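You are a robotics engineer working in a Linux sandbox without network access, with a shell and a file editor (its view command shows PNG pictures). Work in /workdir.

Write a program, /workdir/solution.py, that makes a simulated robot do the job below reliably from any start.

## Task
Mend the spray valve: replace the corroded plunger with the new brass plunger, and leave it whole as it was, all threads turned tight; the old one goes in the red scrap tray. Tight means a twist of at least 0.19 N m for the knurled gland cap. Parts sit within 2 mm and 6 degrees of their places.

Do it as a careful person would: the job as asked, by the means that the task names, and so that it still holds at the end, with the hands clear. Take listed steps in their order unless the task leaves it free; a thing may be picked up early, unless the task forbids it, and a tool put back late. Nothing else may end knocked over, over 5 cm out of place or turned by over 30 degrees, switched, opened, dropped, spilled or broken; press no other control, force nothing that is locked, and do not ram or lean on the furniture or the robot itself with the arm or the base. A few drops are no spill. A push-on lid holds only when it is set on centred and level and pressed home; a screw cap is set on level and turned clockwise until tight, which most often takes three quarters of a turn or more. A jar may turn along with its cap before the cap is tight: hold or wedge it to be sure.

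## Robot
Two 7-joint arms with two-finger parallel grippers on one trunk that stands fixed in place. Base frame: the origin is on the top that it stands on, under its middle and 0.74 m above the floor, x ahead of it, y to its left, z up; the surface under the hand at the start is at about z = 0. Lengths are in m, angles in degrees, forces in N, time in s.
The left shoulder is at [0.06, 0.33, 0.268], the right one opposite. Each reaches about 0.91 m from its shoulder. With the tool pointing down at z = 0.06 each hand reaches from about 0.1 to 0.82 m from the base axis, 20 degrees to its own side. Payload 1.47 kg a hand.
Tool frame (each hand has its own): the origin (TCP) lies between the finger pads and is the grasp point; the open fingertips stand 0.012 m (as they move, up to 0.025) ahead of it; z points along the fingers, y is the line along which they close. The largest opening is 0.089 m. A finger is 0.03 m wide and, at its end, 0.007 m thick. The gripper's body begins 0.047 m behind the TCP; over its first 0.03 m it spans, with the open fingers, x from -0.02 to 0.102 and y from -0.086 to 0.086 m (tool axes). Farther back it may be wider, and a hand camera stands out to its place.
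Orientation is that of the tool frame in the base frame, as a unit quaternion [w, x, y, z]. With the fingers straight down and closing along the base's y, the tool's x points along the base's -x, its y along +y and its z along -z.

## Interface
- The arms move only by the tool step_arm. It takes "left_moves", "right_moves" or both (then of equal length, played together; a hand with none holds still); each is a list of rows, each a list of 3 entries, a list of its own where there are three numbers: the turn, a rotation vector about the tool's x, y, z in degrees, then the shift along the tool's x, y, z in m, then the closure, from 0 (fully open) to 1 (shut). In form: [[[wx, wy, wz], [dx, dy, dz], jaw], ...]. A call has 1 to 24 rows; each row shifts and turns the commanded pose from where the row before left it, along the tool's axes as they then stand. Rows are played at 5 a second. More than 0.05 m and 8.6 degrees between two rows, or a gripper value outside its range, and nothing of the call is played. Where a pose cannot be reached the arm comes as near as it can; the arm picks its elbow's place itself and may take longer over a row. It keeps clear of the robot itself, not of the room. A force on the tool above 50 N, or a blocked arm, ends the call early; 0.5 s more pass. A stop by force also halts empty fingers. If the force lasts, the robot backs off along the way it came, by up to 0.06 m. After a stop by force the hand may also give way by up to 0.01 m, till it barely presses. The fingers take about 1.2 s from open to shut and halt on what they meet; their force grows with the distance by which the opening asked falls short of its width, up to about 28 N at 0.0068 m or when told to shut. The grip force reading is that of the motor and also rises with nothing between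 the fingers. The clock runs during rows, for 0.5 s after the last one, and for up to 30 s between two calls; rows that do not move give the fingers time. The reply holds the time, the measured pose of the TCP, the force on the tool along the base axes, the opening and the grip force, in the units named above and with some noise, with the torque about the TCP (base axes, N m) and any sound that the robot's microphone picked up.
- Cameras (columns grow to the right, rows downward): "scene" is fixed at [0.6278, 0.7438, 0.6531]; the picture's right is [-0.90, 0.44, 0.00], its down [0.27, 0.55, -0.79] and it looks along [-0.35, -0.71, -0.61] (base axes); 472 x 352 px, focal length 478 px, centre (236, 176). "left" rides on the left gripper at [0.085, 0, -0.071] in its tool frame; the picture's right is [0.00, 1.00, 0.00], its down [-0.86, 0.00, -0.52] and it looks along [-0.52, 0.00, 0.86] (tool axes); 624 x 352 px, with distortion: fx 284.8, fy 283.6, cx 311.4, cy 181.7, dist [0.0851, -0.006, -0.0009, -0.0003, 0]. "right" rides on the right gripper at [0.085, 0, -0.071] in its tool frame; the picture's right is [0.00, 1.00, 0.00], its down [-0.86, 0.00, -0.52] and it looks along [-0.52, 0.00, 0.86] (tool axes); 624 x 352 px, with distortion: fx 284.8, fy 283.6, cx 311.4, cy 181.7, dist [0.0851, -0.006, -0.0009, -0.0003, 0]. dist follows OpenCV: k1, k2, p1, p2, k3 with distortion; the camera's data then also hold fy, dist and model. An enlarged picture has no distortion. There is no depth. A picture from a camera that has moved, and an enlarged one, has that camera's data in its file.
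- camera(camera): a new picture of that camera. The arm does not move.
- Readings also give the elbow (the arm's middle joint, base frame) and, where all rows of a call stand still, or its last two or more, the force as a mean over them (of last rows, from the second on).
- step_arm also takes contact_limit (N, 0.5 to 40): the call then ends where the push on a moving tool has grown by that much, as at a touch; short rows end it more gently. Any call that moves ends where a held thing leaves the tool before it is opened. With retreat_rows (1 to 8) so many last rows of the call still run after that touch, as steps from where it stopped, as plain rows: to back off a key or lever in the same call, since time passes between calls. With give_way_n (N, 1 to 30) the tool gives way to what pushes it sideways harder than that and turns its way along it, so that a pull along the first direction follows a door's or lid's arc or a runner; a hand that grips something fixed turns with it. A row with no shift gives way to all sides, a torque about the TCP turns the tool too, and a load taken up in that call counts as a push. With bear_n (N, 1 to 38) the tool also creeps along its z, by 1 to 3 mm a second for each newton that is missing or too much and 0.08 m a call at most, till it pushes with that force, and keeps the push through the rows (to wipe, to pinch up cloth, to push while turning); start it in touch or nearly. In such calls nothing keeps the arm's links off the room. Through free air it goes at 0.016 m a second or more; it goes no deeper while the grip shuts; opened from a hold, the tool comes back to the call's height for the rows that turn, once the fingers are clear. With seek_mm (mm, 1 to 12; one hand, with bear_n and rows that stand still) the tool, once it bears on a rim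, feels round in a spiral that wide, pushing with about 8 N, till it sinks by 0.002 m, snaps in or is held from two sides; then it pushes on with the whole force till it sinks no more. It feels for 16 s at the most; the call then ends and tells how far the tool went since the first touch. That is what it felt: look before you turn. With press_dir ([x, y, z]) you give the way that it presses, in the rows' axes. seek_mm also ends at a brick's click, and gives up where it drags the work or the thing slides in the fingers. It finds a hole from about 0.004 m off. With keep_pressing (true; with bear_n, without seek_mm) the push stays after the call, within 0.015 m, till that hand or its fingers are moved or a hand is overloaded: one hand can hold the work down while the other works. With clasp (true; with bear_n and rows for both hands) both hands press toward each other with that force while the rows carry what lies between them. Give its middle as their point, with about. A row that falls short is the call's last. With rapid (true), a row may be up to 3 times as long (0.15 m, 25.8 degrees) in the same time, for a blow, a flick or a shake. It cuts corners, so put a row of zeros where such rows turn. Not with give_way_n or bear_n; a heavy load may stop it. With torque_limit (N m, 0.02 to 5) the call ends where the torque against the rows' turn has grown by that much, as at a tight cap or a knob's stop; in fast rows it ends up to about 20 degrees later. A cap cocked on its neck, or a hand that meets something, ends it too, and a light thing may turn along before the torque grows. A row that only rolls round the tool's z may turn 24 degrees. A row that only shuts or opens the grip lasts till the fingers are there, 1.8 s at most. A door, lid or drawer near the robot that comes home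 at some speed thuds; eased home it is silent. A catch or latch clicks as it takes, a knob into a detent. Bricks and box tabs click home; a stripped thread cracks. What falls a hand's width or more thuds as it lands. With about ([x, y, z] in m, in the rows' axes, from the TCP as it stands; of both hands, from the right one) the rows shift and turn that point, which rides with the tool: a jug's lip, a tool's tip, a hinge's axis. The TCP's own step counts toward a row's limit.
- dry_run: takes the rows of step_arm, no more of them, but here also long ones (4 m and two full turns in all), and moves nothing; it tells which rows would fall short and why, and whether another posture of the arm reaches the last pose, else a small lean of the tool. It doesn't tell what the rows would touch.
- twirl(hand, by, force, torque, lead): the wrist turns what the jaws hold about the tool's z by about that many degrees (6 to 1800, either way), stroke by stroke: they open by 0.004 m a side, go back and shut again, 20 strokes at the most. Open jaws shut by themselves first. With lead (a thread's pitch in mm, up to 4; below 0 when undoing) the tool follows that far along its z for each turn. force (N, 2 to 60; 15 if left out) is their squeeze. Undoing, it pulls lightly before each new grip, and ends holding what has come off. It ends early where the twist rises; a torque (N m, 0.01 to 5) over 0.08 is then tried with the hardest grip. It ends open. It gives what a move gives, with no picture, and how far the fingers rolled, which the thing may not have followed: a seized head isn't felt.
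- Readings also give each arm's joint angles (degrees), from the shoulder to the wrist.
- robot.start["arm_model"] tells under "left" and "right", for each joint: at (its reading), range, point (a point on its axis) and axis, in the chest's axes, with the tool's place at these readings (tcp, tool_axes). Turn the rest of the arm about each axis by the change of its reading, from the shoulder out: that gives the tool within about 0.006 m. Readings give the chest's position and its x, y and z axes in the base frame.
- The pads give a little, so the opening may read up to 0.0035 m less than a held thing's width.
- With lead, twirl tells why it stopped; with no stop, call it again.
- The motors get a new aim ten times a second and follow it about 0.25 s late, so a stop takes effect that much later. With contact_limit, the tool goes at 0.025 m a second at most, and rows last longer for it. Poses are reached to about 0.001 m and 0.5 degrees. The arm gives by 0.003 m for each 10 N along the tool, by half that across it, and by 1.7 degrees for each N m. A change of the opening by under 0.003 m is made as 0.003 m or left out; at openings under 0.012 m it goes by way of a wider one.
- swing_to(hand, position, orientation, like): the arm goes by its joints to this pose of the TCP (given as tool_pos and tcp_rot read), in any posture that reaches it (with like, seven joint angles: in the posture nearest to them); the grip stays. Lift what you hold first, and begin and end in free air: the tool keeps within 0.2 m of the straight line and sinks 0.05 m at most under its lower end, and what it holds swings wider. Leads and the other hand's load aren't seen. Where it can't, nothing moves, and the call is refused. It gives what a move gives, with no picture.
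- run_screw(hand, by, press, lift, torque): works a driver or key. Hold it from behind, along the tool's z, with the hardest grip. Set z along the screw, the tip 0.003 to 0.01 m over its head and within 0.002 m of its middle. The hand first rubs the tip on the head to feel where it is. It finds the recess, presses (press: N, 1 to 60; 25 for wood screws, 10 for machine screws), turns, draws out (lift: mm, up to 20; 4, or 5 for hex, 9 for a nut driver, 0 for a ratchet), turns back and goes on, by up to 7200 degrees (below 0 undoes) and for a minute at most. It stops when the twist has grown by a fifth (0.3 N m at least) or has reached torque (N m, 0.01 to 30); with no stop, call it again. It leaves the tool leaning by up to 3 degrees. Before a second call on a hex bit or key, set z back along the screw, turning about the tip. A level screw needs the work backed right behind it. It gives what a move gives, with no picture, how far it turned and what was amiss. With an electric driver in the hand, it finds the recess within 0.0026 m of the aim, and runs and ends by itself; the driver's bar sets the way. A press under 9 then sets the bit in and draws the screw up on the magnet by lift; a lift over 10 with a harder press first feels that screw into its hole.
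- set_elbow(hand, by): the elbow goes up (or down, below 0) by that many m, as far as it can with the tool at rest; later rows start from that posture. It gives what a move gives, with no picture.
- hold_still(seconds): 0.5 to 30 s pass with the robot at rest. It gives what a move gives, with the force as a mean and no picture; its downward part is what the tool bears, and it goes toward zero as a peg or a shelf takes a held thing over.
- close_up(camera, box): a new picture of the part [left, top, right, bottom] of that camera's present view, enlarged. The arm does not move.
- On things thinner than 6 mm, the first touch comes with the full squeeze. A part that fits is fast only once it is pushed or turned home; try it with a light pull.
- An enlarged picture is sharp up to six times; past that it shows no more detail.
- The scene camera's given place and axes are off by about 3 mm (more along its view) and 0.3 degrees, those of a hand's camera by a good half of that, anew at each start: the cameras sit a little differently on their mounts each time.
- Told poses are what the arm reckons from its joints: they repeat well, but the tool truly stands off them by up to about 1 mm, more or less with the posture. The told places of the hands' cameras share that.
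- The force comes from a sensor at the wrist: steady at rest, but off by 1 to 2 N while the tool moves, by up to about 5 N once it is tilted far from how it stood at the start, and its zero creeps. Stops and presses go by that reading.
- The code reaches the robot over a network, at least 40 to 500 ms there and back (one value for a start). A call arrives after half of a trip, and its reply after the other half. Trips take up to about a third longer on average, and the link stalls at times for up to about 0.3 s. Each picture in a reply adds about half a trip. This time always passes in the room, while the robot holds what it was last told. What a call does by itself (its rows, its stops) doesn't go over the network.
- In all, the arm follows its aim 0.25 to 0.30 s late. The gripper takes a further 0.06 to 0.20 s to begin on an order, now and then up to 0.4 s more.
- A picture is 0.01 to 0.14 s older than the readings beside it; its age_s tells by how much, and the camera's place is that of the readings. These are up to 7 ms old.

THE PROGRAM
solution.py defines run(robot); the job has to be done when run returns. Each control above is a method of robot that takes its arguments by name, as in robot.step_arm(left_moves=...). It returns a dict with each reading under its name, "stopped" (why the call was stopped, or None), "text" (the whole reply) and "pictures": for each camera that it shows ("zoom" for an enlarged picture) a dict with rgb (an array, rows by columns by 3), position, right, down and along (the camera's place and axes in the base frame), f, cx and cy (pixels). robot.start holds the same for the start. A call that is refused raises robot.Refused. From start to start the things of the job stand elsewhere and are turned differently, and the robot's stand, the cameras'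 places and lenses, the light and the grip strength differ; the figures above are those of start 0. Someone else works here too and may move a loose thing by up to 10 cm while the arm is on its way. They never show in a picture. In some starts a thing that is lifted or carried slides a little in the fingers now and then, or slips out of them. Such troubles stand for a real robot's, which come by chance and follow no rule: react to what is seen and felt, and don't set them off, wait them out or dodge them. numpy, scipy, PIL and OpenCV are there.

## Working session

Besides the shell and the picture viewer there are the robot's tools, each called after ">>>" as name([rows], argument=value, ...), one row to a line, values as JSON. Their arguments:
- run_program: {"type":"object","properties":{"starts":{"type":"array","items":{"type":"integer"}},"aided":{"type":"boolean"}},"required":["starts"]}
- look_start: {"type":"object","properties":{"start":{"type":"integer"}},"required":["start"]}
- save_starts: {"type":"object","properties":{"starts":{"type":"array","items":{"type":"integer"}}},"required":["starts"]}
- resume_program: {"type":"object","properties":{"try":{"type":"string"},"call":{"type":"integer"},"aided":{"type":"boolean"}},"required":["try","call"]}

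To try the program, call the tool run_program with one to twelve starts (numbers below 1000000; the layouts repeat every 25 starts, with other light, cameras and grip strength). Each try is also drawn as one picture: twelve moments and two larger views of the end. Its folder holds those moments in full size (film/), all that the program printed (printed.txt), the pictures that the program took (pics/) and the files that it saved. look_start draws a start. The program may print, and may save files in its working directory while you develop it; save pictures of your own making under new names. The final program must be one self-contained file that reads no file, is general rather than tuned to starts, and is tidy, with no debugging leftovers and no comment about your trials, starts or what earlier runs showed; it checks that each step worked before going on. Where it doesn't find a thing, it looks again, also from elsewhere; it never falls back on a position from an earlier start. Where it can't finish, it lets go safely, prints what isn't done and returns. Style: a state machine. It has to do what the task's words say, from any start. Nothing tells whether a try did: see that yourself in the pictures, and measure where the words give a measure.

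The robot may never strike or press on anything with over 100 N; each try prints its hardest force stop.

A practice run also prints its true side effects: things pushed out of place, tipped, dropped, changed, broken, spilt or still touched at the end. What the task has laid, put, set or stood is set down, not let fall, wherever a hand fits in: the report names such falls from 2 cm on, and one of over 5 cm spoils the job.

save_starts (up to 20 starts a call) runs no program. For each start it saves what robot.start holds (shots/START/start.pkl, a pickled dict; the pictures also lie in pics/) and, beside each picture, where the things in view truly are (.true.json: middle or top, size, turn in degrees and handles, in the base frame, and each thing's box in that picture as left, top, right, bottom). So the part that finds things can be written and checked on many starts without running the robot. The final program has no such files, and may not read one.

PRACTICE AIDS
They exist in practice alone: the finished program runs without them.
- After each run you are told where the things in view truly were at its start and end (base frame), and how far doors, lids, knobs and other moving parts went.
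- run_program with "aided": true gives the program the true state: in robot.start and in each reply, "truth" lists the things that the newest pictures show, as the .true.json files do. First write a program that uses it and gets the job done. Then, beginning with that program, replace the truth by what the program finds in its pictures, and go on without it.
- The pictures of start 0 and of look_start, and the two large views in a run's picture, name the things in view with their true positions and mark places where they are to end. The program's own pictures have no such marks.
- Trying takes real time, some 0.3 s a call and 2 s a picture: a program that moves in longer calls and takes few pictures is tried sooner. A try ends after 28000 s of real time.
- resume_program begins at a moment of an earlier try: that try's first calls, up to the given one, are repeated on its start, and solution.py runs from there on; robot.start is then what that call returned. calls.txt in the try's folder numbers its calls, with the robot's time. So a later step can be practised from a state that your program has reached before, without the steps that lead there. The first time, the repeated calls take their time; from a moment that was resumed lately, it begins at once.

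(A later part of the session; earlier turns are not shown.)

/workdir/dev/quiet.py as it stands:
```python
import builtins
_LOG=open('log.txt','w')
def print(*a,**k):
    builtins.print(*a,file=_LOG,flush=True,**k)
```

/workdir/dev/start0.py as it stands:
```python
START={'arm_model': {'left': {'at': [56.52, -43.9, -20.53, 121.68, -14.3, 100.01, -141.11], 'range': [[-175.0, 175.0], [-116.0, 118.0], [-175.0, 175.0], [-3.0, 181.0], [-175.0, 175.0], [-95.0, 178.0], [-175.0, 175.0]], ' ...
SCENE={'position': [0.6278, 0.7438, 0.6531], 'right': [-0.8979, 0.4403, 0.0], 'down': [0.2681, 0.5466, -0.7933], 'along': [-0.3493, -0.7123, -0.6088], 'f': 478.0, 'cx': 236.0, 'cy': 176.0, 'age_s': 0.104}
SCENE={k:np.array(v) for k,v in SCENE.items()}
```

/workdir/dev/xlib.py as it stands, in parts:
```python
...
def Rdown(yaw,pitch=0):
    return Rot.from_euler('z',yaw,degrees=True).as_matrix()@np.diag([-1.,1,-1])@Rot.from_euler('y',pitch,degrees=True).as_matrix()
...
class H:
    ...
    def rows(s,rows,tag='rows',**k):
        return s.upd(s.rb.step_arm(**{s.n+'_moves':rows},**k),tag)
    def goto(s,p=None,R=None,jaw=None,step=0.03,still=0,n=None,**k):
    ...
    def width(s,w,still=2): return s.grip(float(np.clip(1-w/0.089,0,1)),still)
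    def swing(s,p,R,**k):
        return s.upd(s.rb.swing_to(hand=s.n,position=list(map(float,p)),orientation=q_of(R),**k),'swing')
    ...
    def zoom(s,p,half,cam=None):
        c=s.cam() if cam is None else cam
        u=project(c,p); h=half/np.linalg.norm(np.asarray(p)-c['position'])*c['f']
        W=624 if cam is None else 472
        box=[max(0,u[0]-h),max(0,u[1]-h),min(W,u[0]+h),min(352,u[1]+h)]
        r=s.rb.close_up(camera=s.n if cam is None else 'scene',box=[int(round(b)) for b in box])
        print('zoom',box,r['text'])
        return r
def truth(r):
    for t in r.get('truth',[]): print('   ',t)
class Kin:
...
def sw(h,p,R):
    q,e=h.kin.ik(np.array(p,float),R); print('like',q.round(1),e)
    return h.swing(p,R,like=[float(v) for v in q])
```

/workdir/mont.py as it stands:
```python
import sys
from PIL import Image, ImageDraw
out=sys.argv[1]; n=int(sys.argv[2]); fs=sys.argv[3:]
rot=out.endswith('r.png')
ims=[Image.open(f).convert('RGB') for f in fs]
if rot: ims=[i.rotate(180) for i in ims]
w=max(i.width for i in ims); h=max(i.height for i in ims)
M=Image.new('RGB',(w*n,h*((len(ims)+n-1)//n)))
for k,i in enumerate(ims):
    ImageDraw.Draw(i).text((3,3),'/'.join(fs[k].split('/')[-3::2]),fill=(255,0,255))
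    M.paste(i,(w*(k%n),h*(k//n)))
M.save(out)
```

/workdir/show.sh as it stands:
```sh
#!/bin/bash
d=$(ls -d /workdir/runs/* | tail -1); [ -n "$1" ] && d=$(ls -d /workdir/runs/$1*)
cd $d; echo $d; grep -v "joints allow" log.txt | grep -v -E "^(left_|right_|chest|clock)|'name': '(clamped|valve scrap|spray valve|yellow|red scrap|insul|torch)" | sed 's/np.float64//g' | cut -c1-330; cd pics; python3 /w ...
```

View /tmp/a.png

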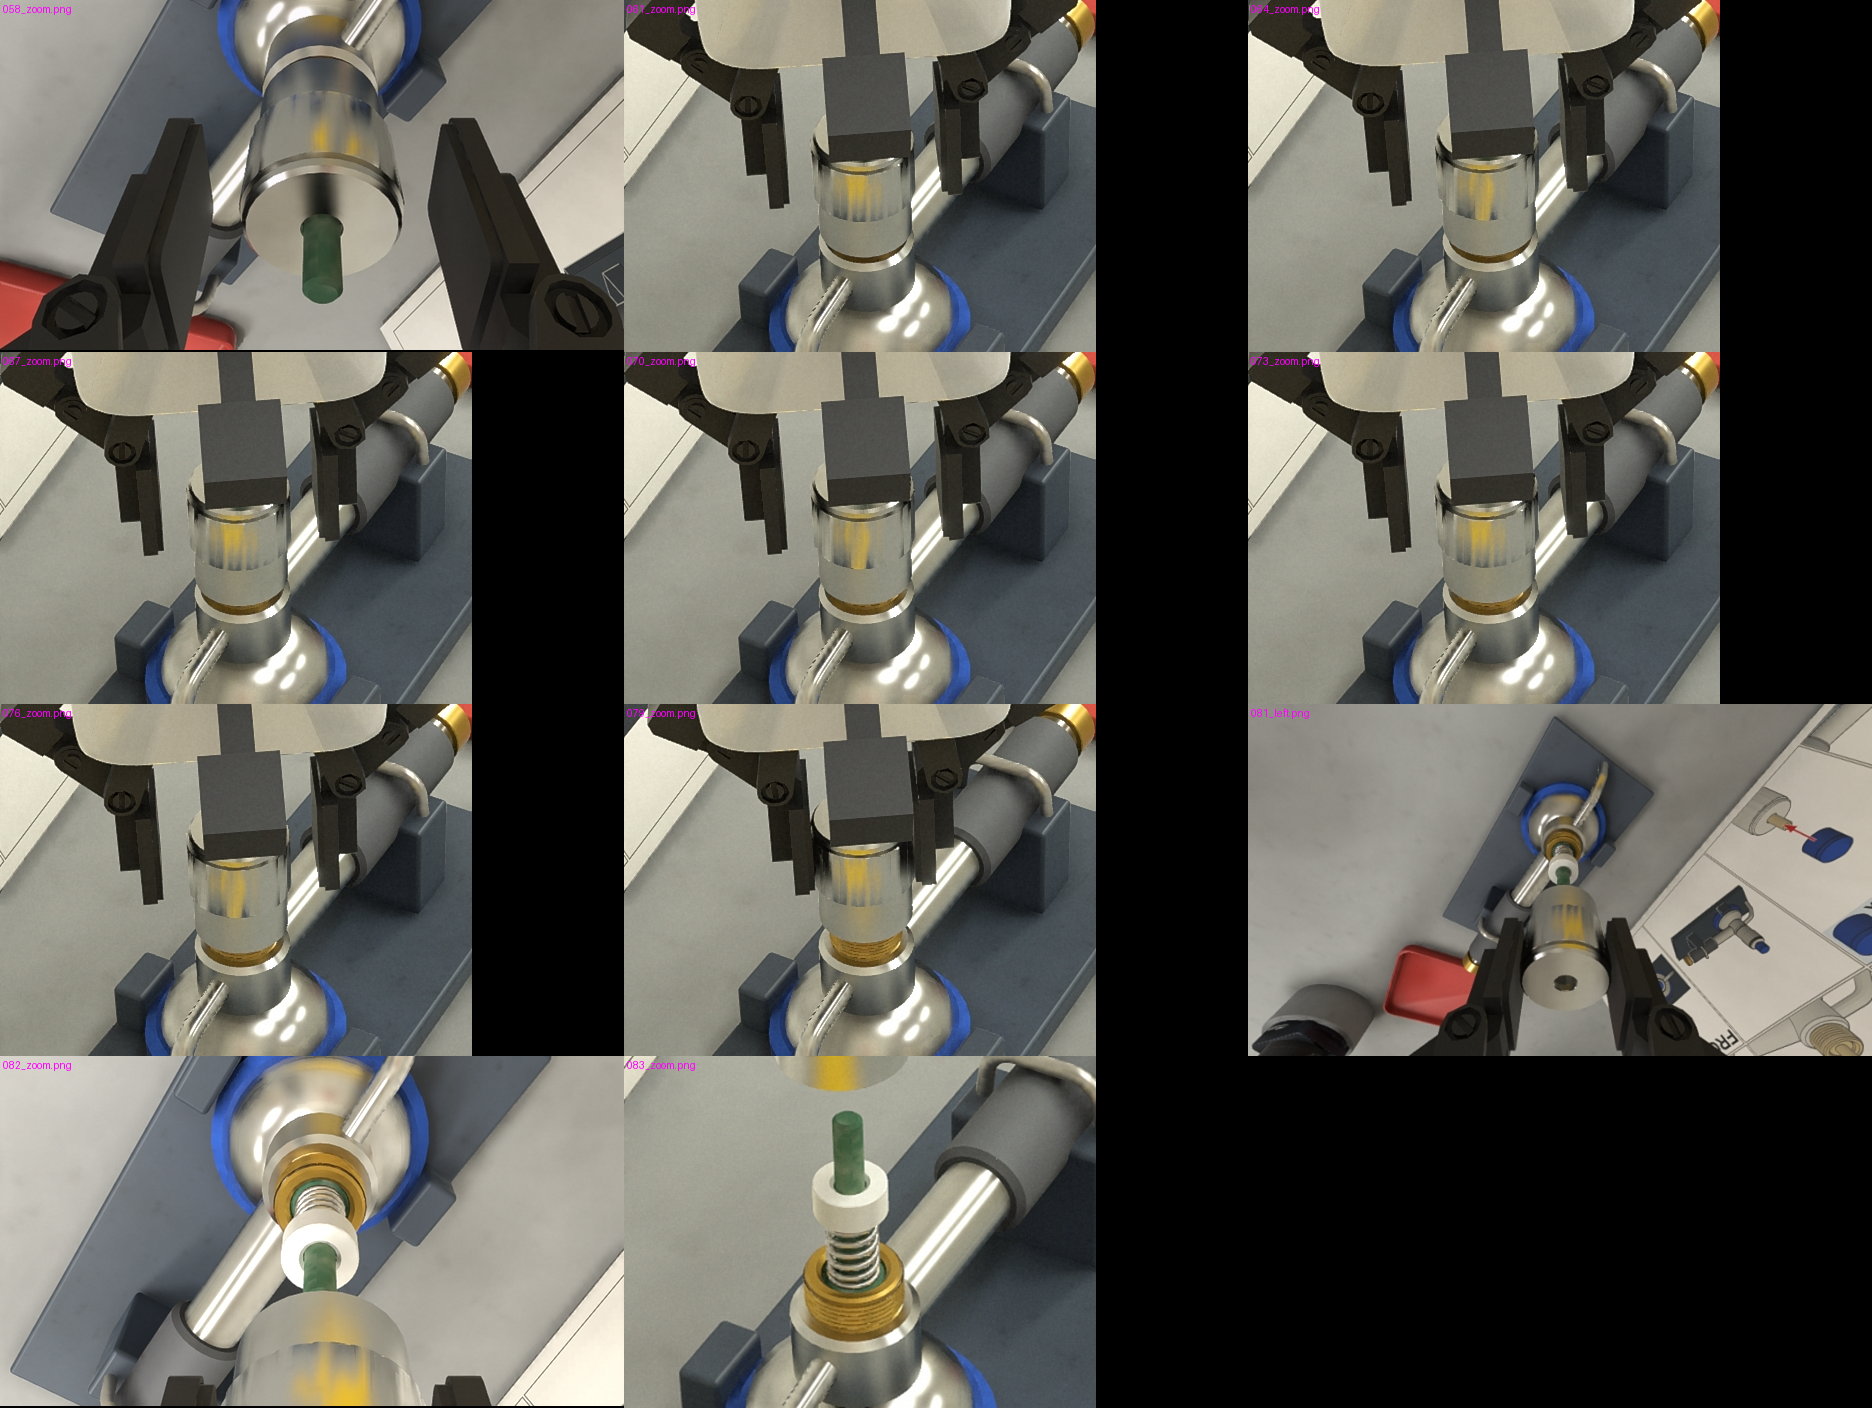

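```bash
cd /workdir; cat > dev/x4.py <<'E'
def showup(L,tag):
    p=np.array([0.50,0.50,0.42]); z=SCENE['position']-p; z/=np.linalg.norm(z)
    x=np.array([0,0,1.])-z[2]*z; x/=np.linalg.norm(x); R=np.c_[x,np.cross(z,x),z]
    sw(L,[0.45,0.4,0.35],Rdown(-110))
    L.swing(p,R)
    L.zoom(p+z*0.02,0.03,SCENE)
    sw(L,[0.45,0.4,0.35],Rdown(-110))
def put(L,xy,z,R,w):
    sw(L,[*xy,0.15],R)
    L.goto([*xy,z+0.006],R)
    L.dz(-0.012,8,contact_limit=2)
    L.width(w)
    L.dz(0.03,1)
    L.zoom([*xy,0.015],0.035)
    L.dz(0.12,3)
def run(robot):
    L=H(robot,'left',1-0.03/0.089); V=np.array([0.3912,0.155,0])
    L.kin=Kin(START,'left')
    R=Rdown(-110)
    showup(L,'gland')
    put(L,[0.46,0.38],0.05,R,0.05)
    for name,z,w,xy,dz in (('bush',0.124,0.019,[0.51,0.38],0.022),('spring',0.112,0.014,[0.52,0.31],0.032)):
        sw(L,V+[0,0,0.17],R)
        L.width(0.035)
        L.goto(V+[0,0,z],R)
        L.zoom(L.p-[0,0,0.015],0.03)
        L.width(w-0.002)
        L.zoom(L.p-[0,0,0.015],0.03)
        L.zoom(L.p-[0,0,0.015],0.04,SCENE)
        L.dz(0.06,6)
        showup(L,name)
        put(L,xy,dz+0.004,R,0.03)
    sw(L,V+[0,0,0.17],R)
    L.goto(V+[0,0,0.125],R)
    L.zoom(V+[0,0,0.10],0.035)
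    L.width(0.004)
    L.dz(0.04,6)
    L.zoom(V+[0,0,0.10],0.035)
    L.zoom(V+[0,0,0.10],0.04,SCENE)
    r=robot.camera(camera='left');truth(r)
E
cat dev/quiet.py dev/xlib.py dev/start0.py dev/x4.py > solution.py; cat runs/006_start0/calls.txt | tail -1
```

```text
65 232.7 s close_up
```

>>> resume_program(try="006_start0", call=65, aided=true)

```text
start 0: the program crashed; ended at 235 s after 2 calls; force stops 0; side effects: valve gland is still touched; picture: runs/007_start0/film.png
truly, at the start (base frame, m): clamped spray head middle [0.351, 0.125, 0.041], turned -143.0 degrees; new brass plunger middle [0.554, 0.271, 0.035], turned -125.0 degrees; blue push cap middle [0.391, 0.155, 0.129], turned -143.0 degrees; knurled gland cap middle [0.391, 0.155, 0.094], turned -143.0 degrees; valve scrap top [0.17, -0.028, 0.004], turned -135.0 degrees; spray valve leaflet middle [0.572, 0.012, 0.133], turned -136.0 degrees; red scrap tray middle [0.17, -0.028, 0.007], turned -135.0 degrees
truly, at the end (base frame, m): clamped spray head middle [0.351, 0.125, 0.041], turned -143.0 degrees; new brass plunger middle [0.554, 0.271, 0.035], turned -125.0 degrees; return spring middle [0.391, 0.155, 0.091], turned -143.0 degrees; gland bush middle [0.391, 0.155, 0.107], turned -143.0 degrees; blue push cap middle [0.48, 0.33, 0.013], turned 152.0 degrees; knurled gland cap middle [0.45, 0.399, 0.325], turned 25.0 degrees; corroded plunger middle [0.391, 0.155, 0.101], turned -143.0 degrees; spray valve leaflet middle [0.572, 0.012, 0.133], turned -136.0 degrees; yellow parts tray middle [0.524, 0.341, 0.007], turned -125.0 degrees; red scrap tray middle [0.17, -0.028, 0.007], turned -135.0 degrees
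Traceback (most recent call last):
  File "solution.py", line 123, in run
    showup(L,'gland')
    ~~~~~~^^^^^^^^^^^
  File "solution.py", line 108, in showup
    L.swing(p,R)
    ~~~~~~~^^^^^
  File "solution.py", line 56, in swing
    return s.upd(s.rb.swing_to(hand=s.n,position=list(map(float,p)),orientation=q_of(R),**k),'swing')
                 ~~~~~~~~~~~~~^^^^^^^^^^^^^^^^^^^^^^^^^^^^^^^^^^^^^^^^^^^^^^^^^^^^^^^^^^^^^^
Refused: it found no way there; nothing moved
```

```bash
cd /workdir; ./show.sh | grep -v -E "new brass|blue push|^like|^zoom|^swing" | sed 's/ J \[[^]]*\]//'
```

```text
/workdir/runs/007_start0
```

View /tmp/a.png

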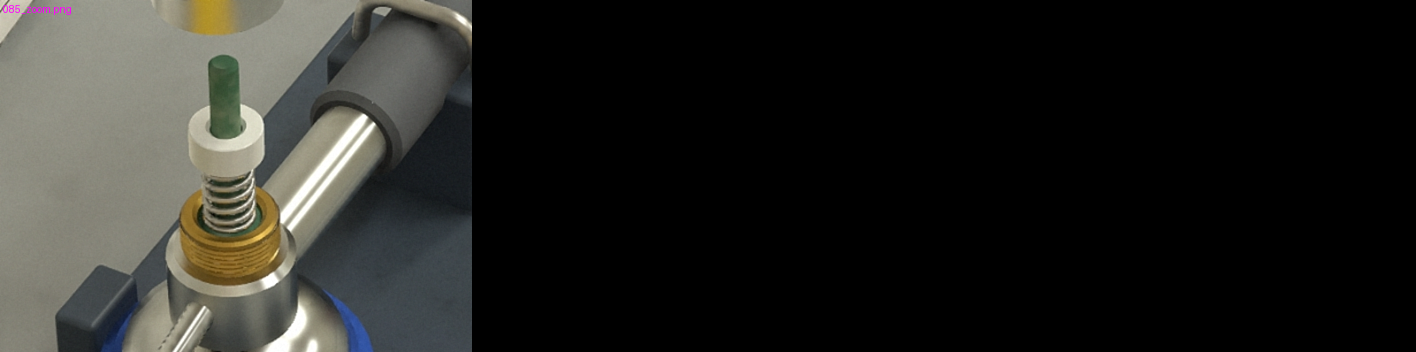

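```bash
cd /workdir; python3 - <<'E'
s=open('dev/x4.py').read()
a=s.index('def showup'); b=s.index('def put')
s=s[:a]+'''def showup(L,tag):
    p=np.array([0.47,0.45,0.45]); z=SCENE['position']-p; z[2]=0.05; z/=np.linalg.norm(z)
    x=np.array([0,0,1.])-z[2]*z; x/=np.linalg.norm(x); R=np.c_[x,np.cross(z,x),z]
    sw(L,[0.42,0.35,0.35],Rdown(-110))
    for roll in (0,90,-90,180):
        try:
            L.swing(p,R@Rot.from_euler('z',roll,degrees=True).as_matrix()); break
        except Exception as e: print(e)
    L.zoom(p+z*0.025,0.028,SCENE)
    try: sw(L,[0.42,0.35,0.35],Rdown(-110))
    except Exception as e:
        print(e); L.goto([0.42,0.35,0.35],Rdown(-110))
'''+s[b:]
open('dev/x4.py','w').write(s)
E
cat dev/quiet.py dev/xlib.py dev/start0.py dev/x4.py > solution.py
```

```text
(no output)
```

>>> resume_program(try="006_start0", call=65, aided=true)

```text
start 0: the program ran to its end; ended at 301 s after 57 calls; force stops 0; side effects: valve worn is still touched; picture: runs/008_start0/film.png
truly, at the start (base frame, m): clamped spray head middle [0.351, 0.125, 0.041], turned -143.0 degrees; new brass plunger middle [0.554, 0.271, 0.035], turned -125.0 degrees; blue push cap middle [0.391, 0.155, 0.129], turned -143.0 degrees; knurled gland cap middle [0.391, 0.155, 0.094], turned -143.0 degrees; valve scrap top [0.17, -0.028, 0.004], turned -135.0 degrees; spray valve leaflet middle [0.572, 0.012, 0.133], turned -136.0 degrees; red scrap tray middle [0.17, -0.028, 0.007], turned -135.0 degrees
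truly, at the end (base frame, m): clamped spray head middle [0.351, 0.125, 0.041], turned -143.0 degrees; new brass plunger middle [0.554, 0.271, 0.035], turned -125.0 degrees; return spring middle [0.52, 0.309, 0.015], turned -153.0 degrees; blue push cap middle [0.48, 0.33, 0.013], turned 152.0 degrees; knurled gland cap middle [0.46, 0.381, 0.026], turned 25.0 degrees; corroded plunger middle [0.39, 0.156, 0.141], turned -143.0 degrees; valve scrap top [0.17, -0.028, 0.004], turned -135.0 degrees; spray valve leaflet middle [0.572, 0.012, 0.133], turned -136.0 degrees; yellow parts tray middle [0.524, 0.341, 0.007], turned -125.0 degrees; red scrap tray middle [0.17, -0.028, 0.007], turned -135.0 degrees
```

```bash
cd /workdir; ./show.sh | grep -v -E "new brass|blue push|^like|^zoom|^swing" | sed 's/ J \[[^]]*\]//'
```

```text
/workdir/runs/008_start0
goto [0.46  0.38  0.056] t 242.3 p [0.4598, 0.3803, 0.0562] F [-0.1, 0.0, -1.6] T [0.01, -0.01, 0.0] op 0.0347 gf 17.1  
dz -0.012 t 244.0 p [0.4603, 0.3805, 0.0503] F [0.3, 0.2, -0.2] T [0.01, 0.01, 0.0] op 0.0347 gf 16.8 STOP stopped in row 6 (left hand): the force on the tool changed by as much as was asked; the commanded pose now lies on the row's line, as far along as the tool got
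grip 0.438202 t 245.6 p [0.4603, 0.3805, 0.0503] F [0.3, -0.1, -0.2] T [0.02, 0.04, 0.0] op 0.0495 gf 0.1  
dz 0.03 t 246.5 p [0.4598, 0.3802, 0.0805] F [0.4, -0.3, -0.5] T [0.05, 0.06, 0.0] op 0.0495 gf 0.0  
dz 0.12 t 247.8 p [0.4606, 0.3808, 0.2011] F [0.4, 0.0, -0.3] T [0.0, 0.06, 0.0] op 0.0495 gf 0.1  
grip 0.606742 t 250.9 p [0.391, 0.1549, 0.1699] F [0.3, 0.3, -0.5] T [-0.04, 0.05, 0.0] op 0.0343 gf 0.0  
goto [0.3912 0.155  0.124 ] t 251.9 p [0.3919, 0.1548, 0.124] F [0.0, 0.2, -0.3] T [-0.03, -0.01, 0.0] op 0.0343 gf 0.0  
grip 0.808989 t 254.0 p [0.3917, 0.1549, 0.1239] F [0.0, 0.2, -0.2] T [-0.02, 0.01, 0.0] op 0.0187 gf 18.2  
dz 0.06 t 255.9 p [0.3913, 0.1553, 0.1847] F [0.0, -0.1, -0.6] T [0.02, 0.0, -0.01] op 0.0187 gf 18.1  
goto [0.51  0.38  0.032] t 265.6 p [0.5105, 0.3805, 0.0322] F [0.4, 0.3, -0.6] T [-0.04, 0.05, 0.0] op 0.0183 gf 17.0  
dz -0.012 t 267.0 p [0.5103, 0.3801, 0.0294] F [0.4, 0.2, 0.1] T [-0.03, 0.07, 0.0] op 0.0183 gf 17.0 STOP stopped in row 4 (left hand): the force on the tool changed by as much as was asked; the commanded pose now lies on the row's line, as far along as the tool got
grip 0.662921 t 268.4 p [0.5103, 0.3801, 0.0293] F [0.4, 0.1, -0.3] T [-0.02, 0.06, 0.0] op 0.0296 gf 0.0  
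dz 0.03 t 269.3 p [0.51, 0.3802, 0.0598] F [-0.1, 0.2, -0.5] T [-0.02, -0.01, 0.0] op 0.0296 gf 0.1  
dz 0.12 t 270.7 p [0.5103, 0.38, 0.1797] F [0.1, 0.0, -0.2] T [0.0, 0.01, 0.0] op 0.0296 gf 0.0  
grip 0.606742 t 273.7 p [0.391, 0.1545, 0.1697] F [0.2, 0.2, -0.4] T [-0.03, 0.03, 0.0] op 0.0343 gf 0.0  
goto [0.3912 0.155  0.112 ] t 274.7 p [0.391, 0.1557, 0.1119] F [0.4, 0.1, -0.3] T [0.0, 0.07, 0.0] op 0.0343 gf 0.0  
grip 0.865169 t 276.4 p [0.3911, 0.1556, 0.1122] F [0.6, -0.1, -0.1] T [0.01, 0.09, 0.0] op 0.0144 gf 15.9  
dz 0.06 t 278.4 p [0.3912, 0.1556, 0.1726] F [0.5, 0.3, -0.5] T [-0.04, 0.08, 0.0] op 0.0144 gf 16.2  
goto [0.52  0.31  0.042] t 287.8 p [0.5204, 0.3107, 0.0423] F [0.3, 0.2, 0.0] T [-0.02, 0.05, 0.0] op 0.014 gf 15.4  
dz -0.012 t 289.8 p [0.5208, 0.3101, 0.0363] F [0.1, 0.2, 0.1] T [-0.02, 0.02, 0.0] op 0.014 gf 15.8 STOP stopped in row 7 (left hand): the force on the tool changed by as much as was asked; the commanded pose now lies on the row's line, as far along as the tool got
grip 0.662921 t 291.4 p [0.5208, 0.3101, 0.0363] F [0.2, 0.2, -0.5] T [-0.03, 0.03, -0.01] op 0.0296 gf 0.1  
dz 0.03 t 292.1 p [0.5196, 0.3106, 0.0659] F [0.2, 0.1, -0.3] T [0.0, 0.04, -0.01] op 0.0296 gf 0.0  
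dz 0.12 t 293.4 p [0.5201, 0.3106, 0.1859] F [0.5, 0.6, -0.5] T [-0.09, 0.09, -0.01] op 0.0296 gf 0.0  
goto [0.3912 0.155  0.125 ] t 297.2 p [0.3902, 0.1552, 0.1256] F [-0.2, 0.4, -0.2] T [-0.06, -0.02, 0.0] op 0.0296 gf 0.1  
grip 0.955056 t 299.3 p [0.3901, 0.1544, 0.1255] F [0.5, -0.1, -0.4] T [-0.05, 0.01, 0.0] op 0.0074 gf 22.4  
dz 0.04 t 301.1 p [0.3901, 0.1547, 0.1657] F [0.2, 0.5, -0.9] T [-0.06, 0.03, 0.0] op 0.0074 gf 22.8  
    {'name': 'return spring', 'centre': [0.52, 0.309, 0.015], 'size': [0.014, 0.014, 0.022], 'yaw': -153.0, 'tilt': 0, 'foot_top_z': [0.004, 0.026]}
    {'name': 'gland bush', 'centre': [0.51, 0.38, 0.009], 'size': [0.019, 0.019, 0.009], 'yaw': -155.0, 'tilt': 0, 'foot_top_z': [0.004, 0.013]}
    {'name': 'knurled gland cap', 'centre': [0.46, 0.381, 0.026], 'size': [0.036, 0.036, 0.044], 'yaw': 25.0, 'tilt': 0, 'foot_top_z': [0.004, 0.048]}
    {'name': 'corroded plunger', 'centre': [0.39, 0.156, 0.141], 'size': [0.016, 0.016, 0.062], 'yaw': -143.0, 'tilt': 0, 'foot_top_z': [0.11, 0.172]}
```

View /tmp/a.png

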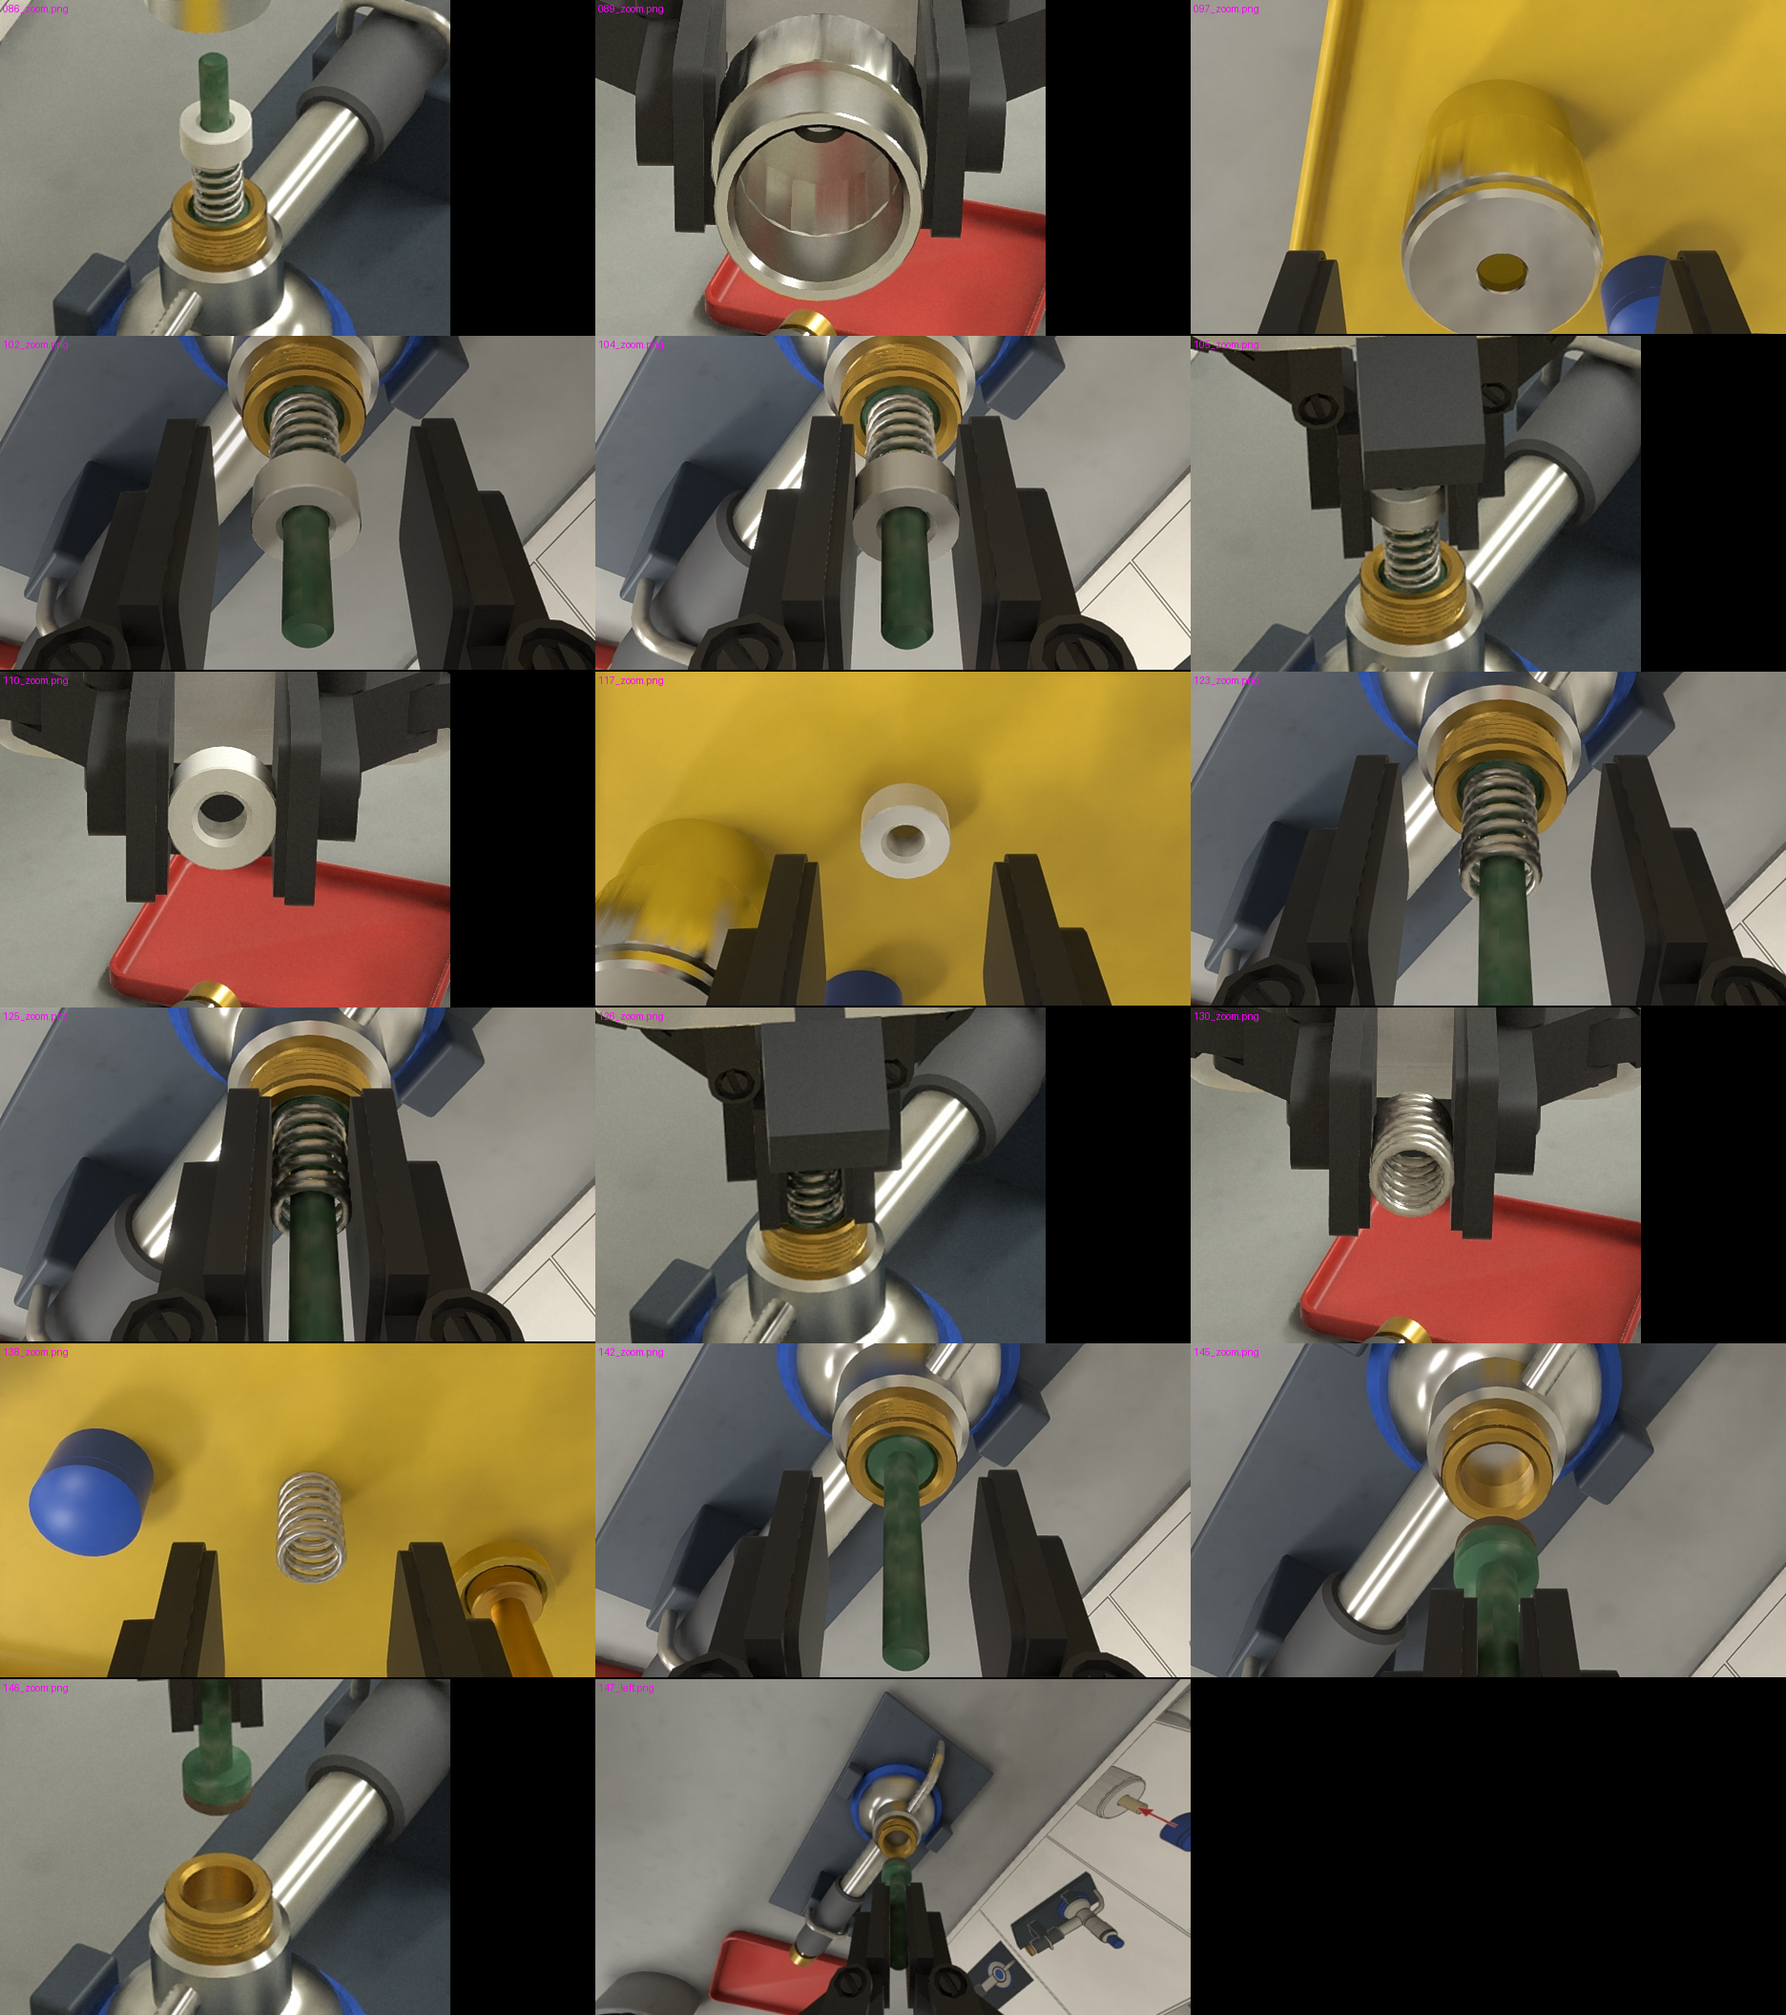

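```bash
cd /workdir; cat > dev/x5.py <<'E'
def settle(L,p,R,n=3):
    for i in range(n):
        L.goto(p,R,still=0)
        if np.linalg.norm(L.p-p)<0.0002: break
def run(robot):
    L=H(robot,'left',1-0.004/0.089); V=np.array([0.3912,0.155,0])
    L.kin=Kin(START,'left')
    R=Rdown(-110)
    # old plunger to the yellow tray for now
    L.goto(V+[0,0,0.18],R)
    L.goto([0.54,0.39,0.18],R)
    L.goto([0.54,0.39,0.065],R)
    L.dz(-0.012,8,contact_limit=2)
    L.width(0.03)
    L.dz(0.06,3)
    L.zoom([0.54,0.39,0.03],0.04)
    for xy,zp,w,zv,zh in (([0.554,0.271],0.058,0.004,0.124,0.15),([0.5203,0.3095],0.036,0.012,0.112,0.172),([0.5103,0.380],0.030,0.017,0.128,0.166),([0.4602,0.3807],0.050,0.03,0.1245,0.19)):
        L.width(max(0.025,w+0.022),0)
        L.goto([*xy,0.12],R)
        settle(L,[*xy,zp],R)
        L.width(w,1)
        L.goto([*xy,0.19],R)
        L.goto(V+[0,0,0.19],R)
        settle(L,V+[0,0,zh],R,5)
        L.zoom(V+[0,0,zh-0.03],0.04)
        L.goto(V+[0,0,zv-0.003],R,step=0.003,contact_limit=4)
        L.dz(0,1,2)
        L.zoom(V+[0,0,0.1],0.04)
        if w==0.03: break
        L.width(0.03,0)
        L.dz(0.06,3)
        r=L.zoom(V+[0,0,0.1],0.04); truth(r)
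    for k in range(3):
        L.rows([[[0,0,15],[0,0,0.0015*15/360],L.jaw]]*3,torque_limit=0.15)
        truth(L.r)
E
cat dev/quiet.py dev/xlib.py dev/start0.py dev/x5.py > solution.py; tail -1 runs/008_start0/calls.txt
```

```text
122 301.3 s camera
```

>>> resume_program(try="008_start0", call=122, aided=true)

```text
start 0: the program ran to its end; ended at 406 s after 87 calls; force stops 0; side effects: none; picture: runs/009_start0/film.png
truly, at the start (base frame, m): clamped spray head middle [0.351, 0.125, 0.041], turned -143.0 degrees; new brass plunger middle [0.554, 0.271, 0.035], turned -125.0 degrees; blue push cap middle [0.391, 0.155, 0.129], turned -143.0 degrees; knurled gland cap middle [0.391, 0.155, 0.094], turned -143.0 degrees; valve scrap top [0.17, -0.028, 0.004], turned -135.0 degrees; spray valve leaflet middle [0.572, 0.012, 0.133], turned -136.0 degrees; red scrap tray middle [0.17, -0.028, 0.007], turned -135.0 degrees
truly, at the end (base frame, m): clamped spray head middle [0.351, 0.125, 0.041], turned -143.0 degrees; new brass plunger middle [0.391, 0.155, 0.101], turned -122.0 degrees; return spring middle [0.392, 0.155, 0.091], turned -155.0 degrees; blue push cap middle [0.488, 0.329, 0.013], turned 152.0 degrees; knurled gland cap middle [0.46, 0.376, 0.026], turned 25.0 degrees; corroded plunger middle [0.515, 0.404, 0.01], turned -104.0 degrees; valve scrap top [0.17, -0.028, 0.004], turned -135.0 degrees; spray valve leaflet middle [0.572, 0.012, 0.133], turned -136.0 degrees; yellow parts tray middle [0.531, 0.341, 0.007], turned -124.0 degrees; red scrap tray middle [0.17, -0.028, 0.007], turned -135.0 degrees
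```

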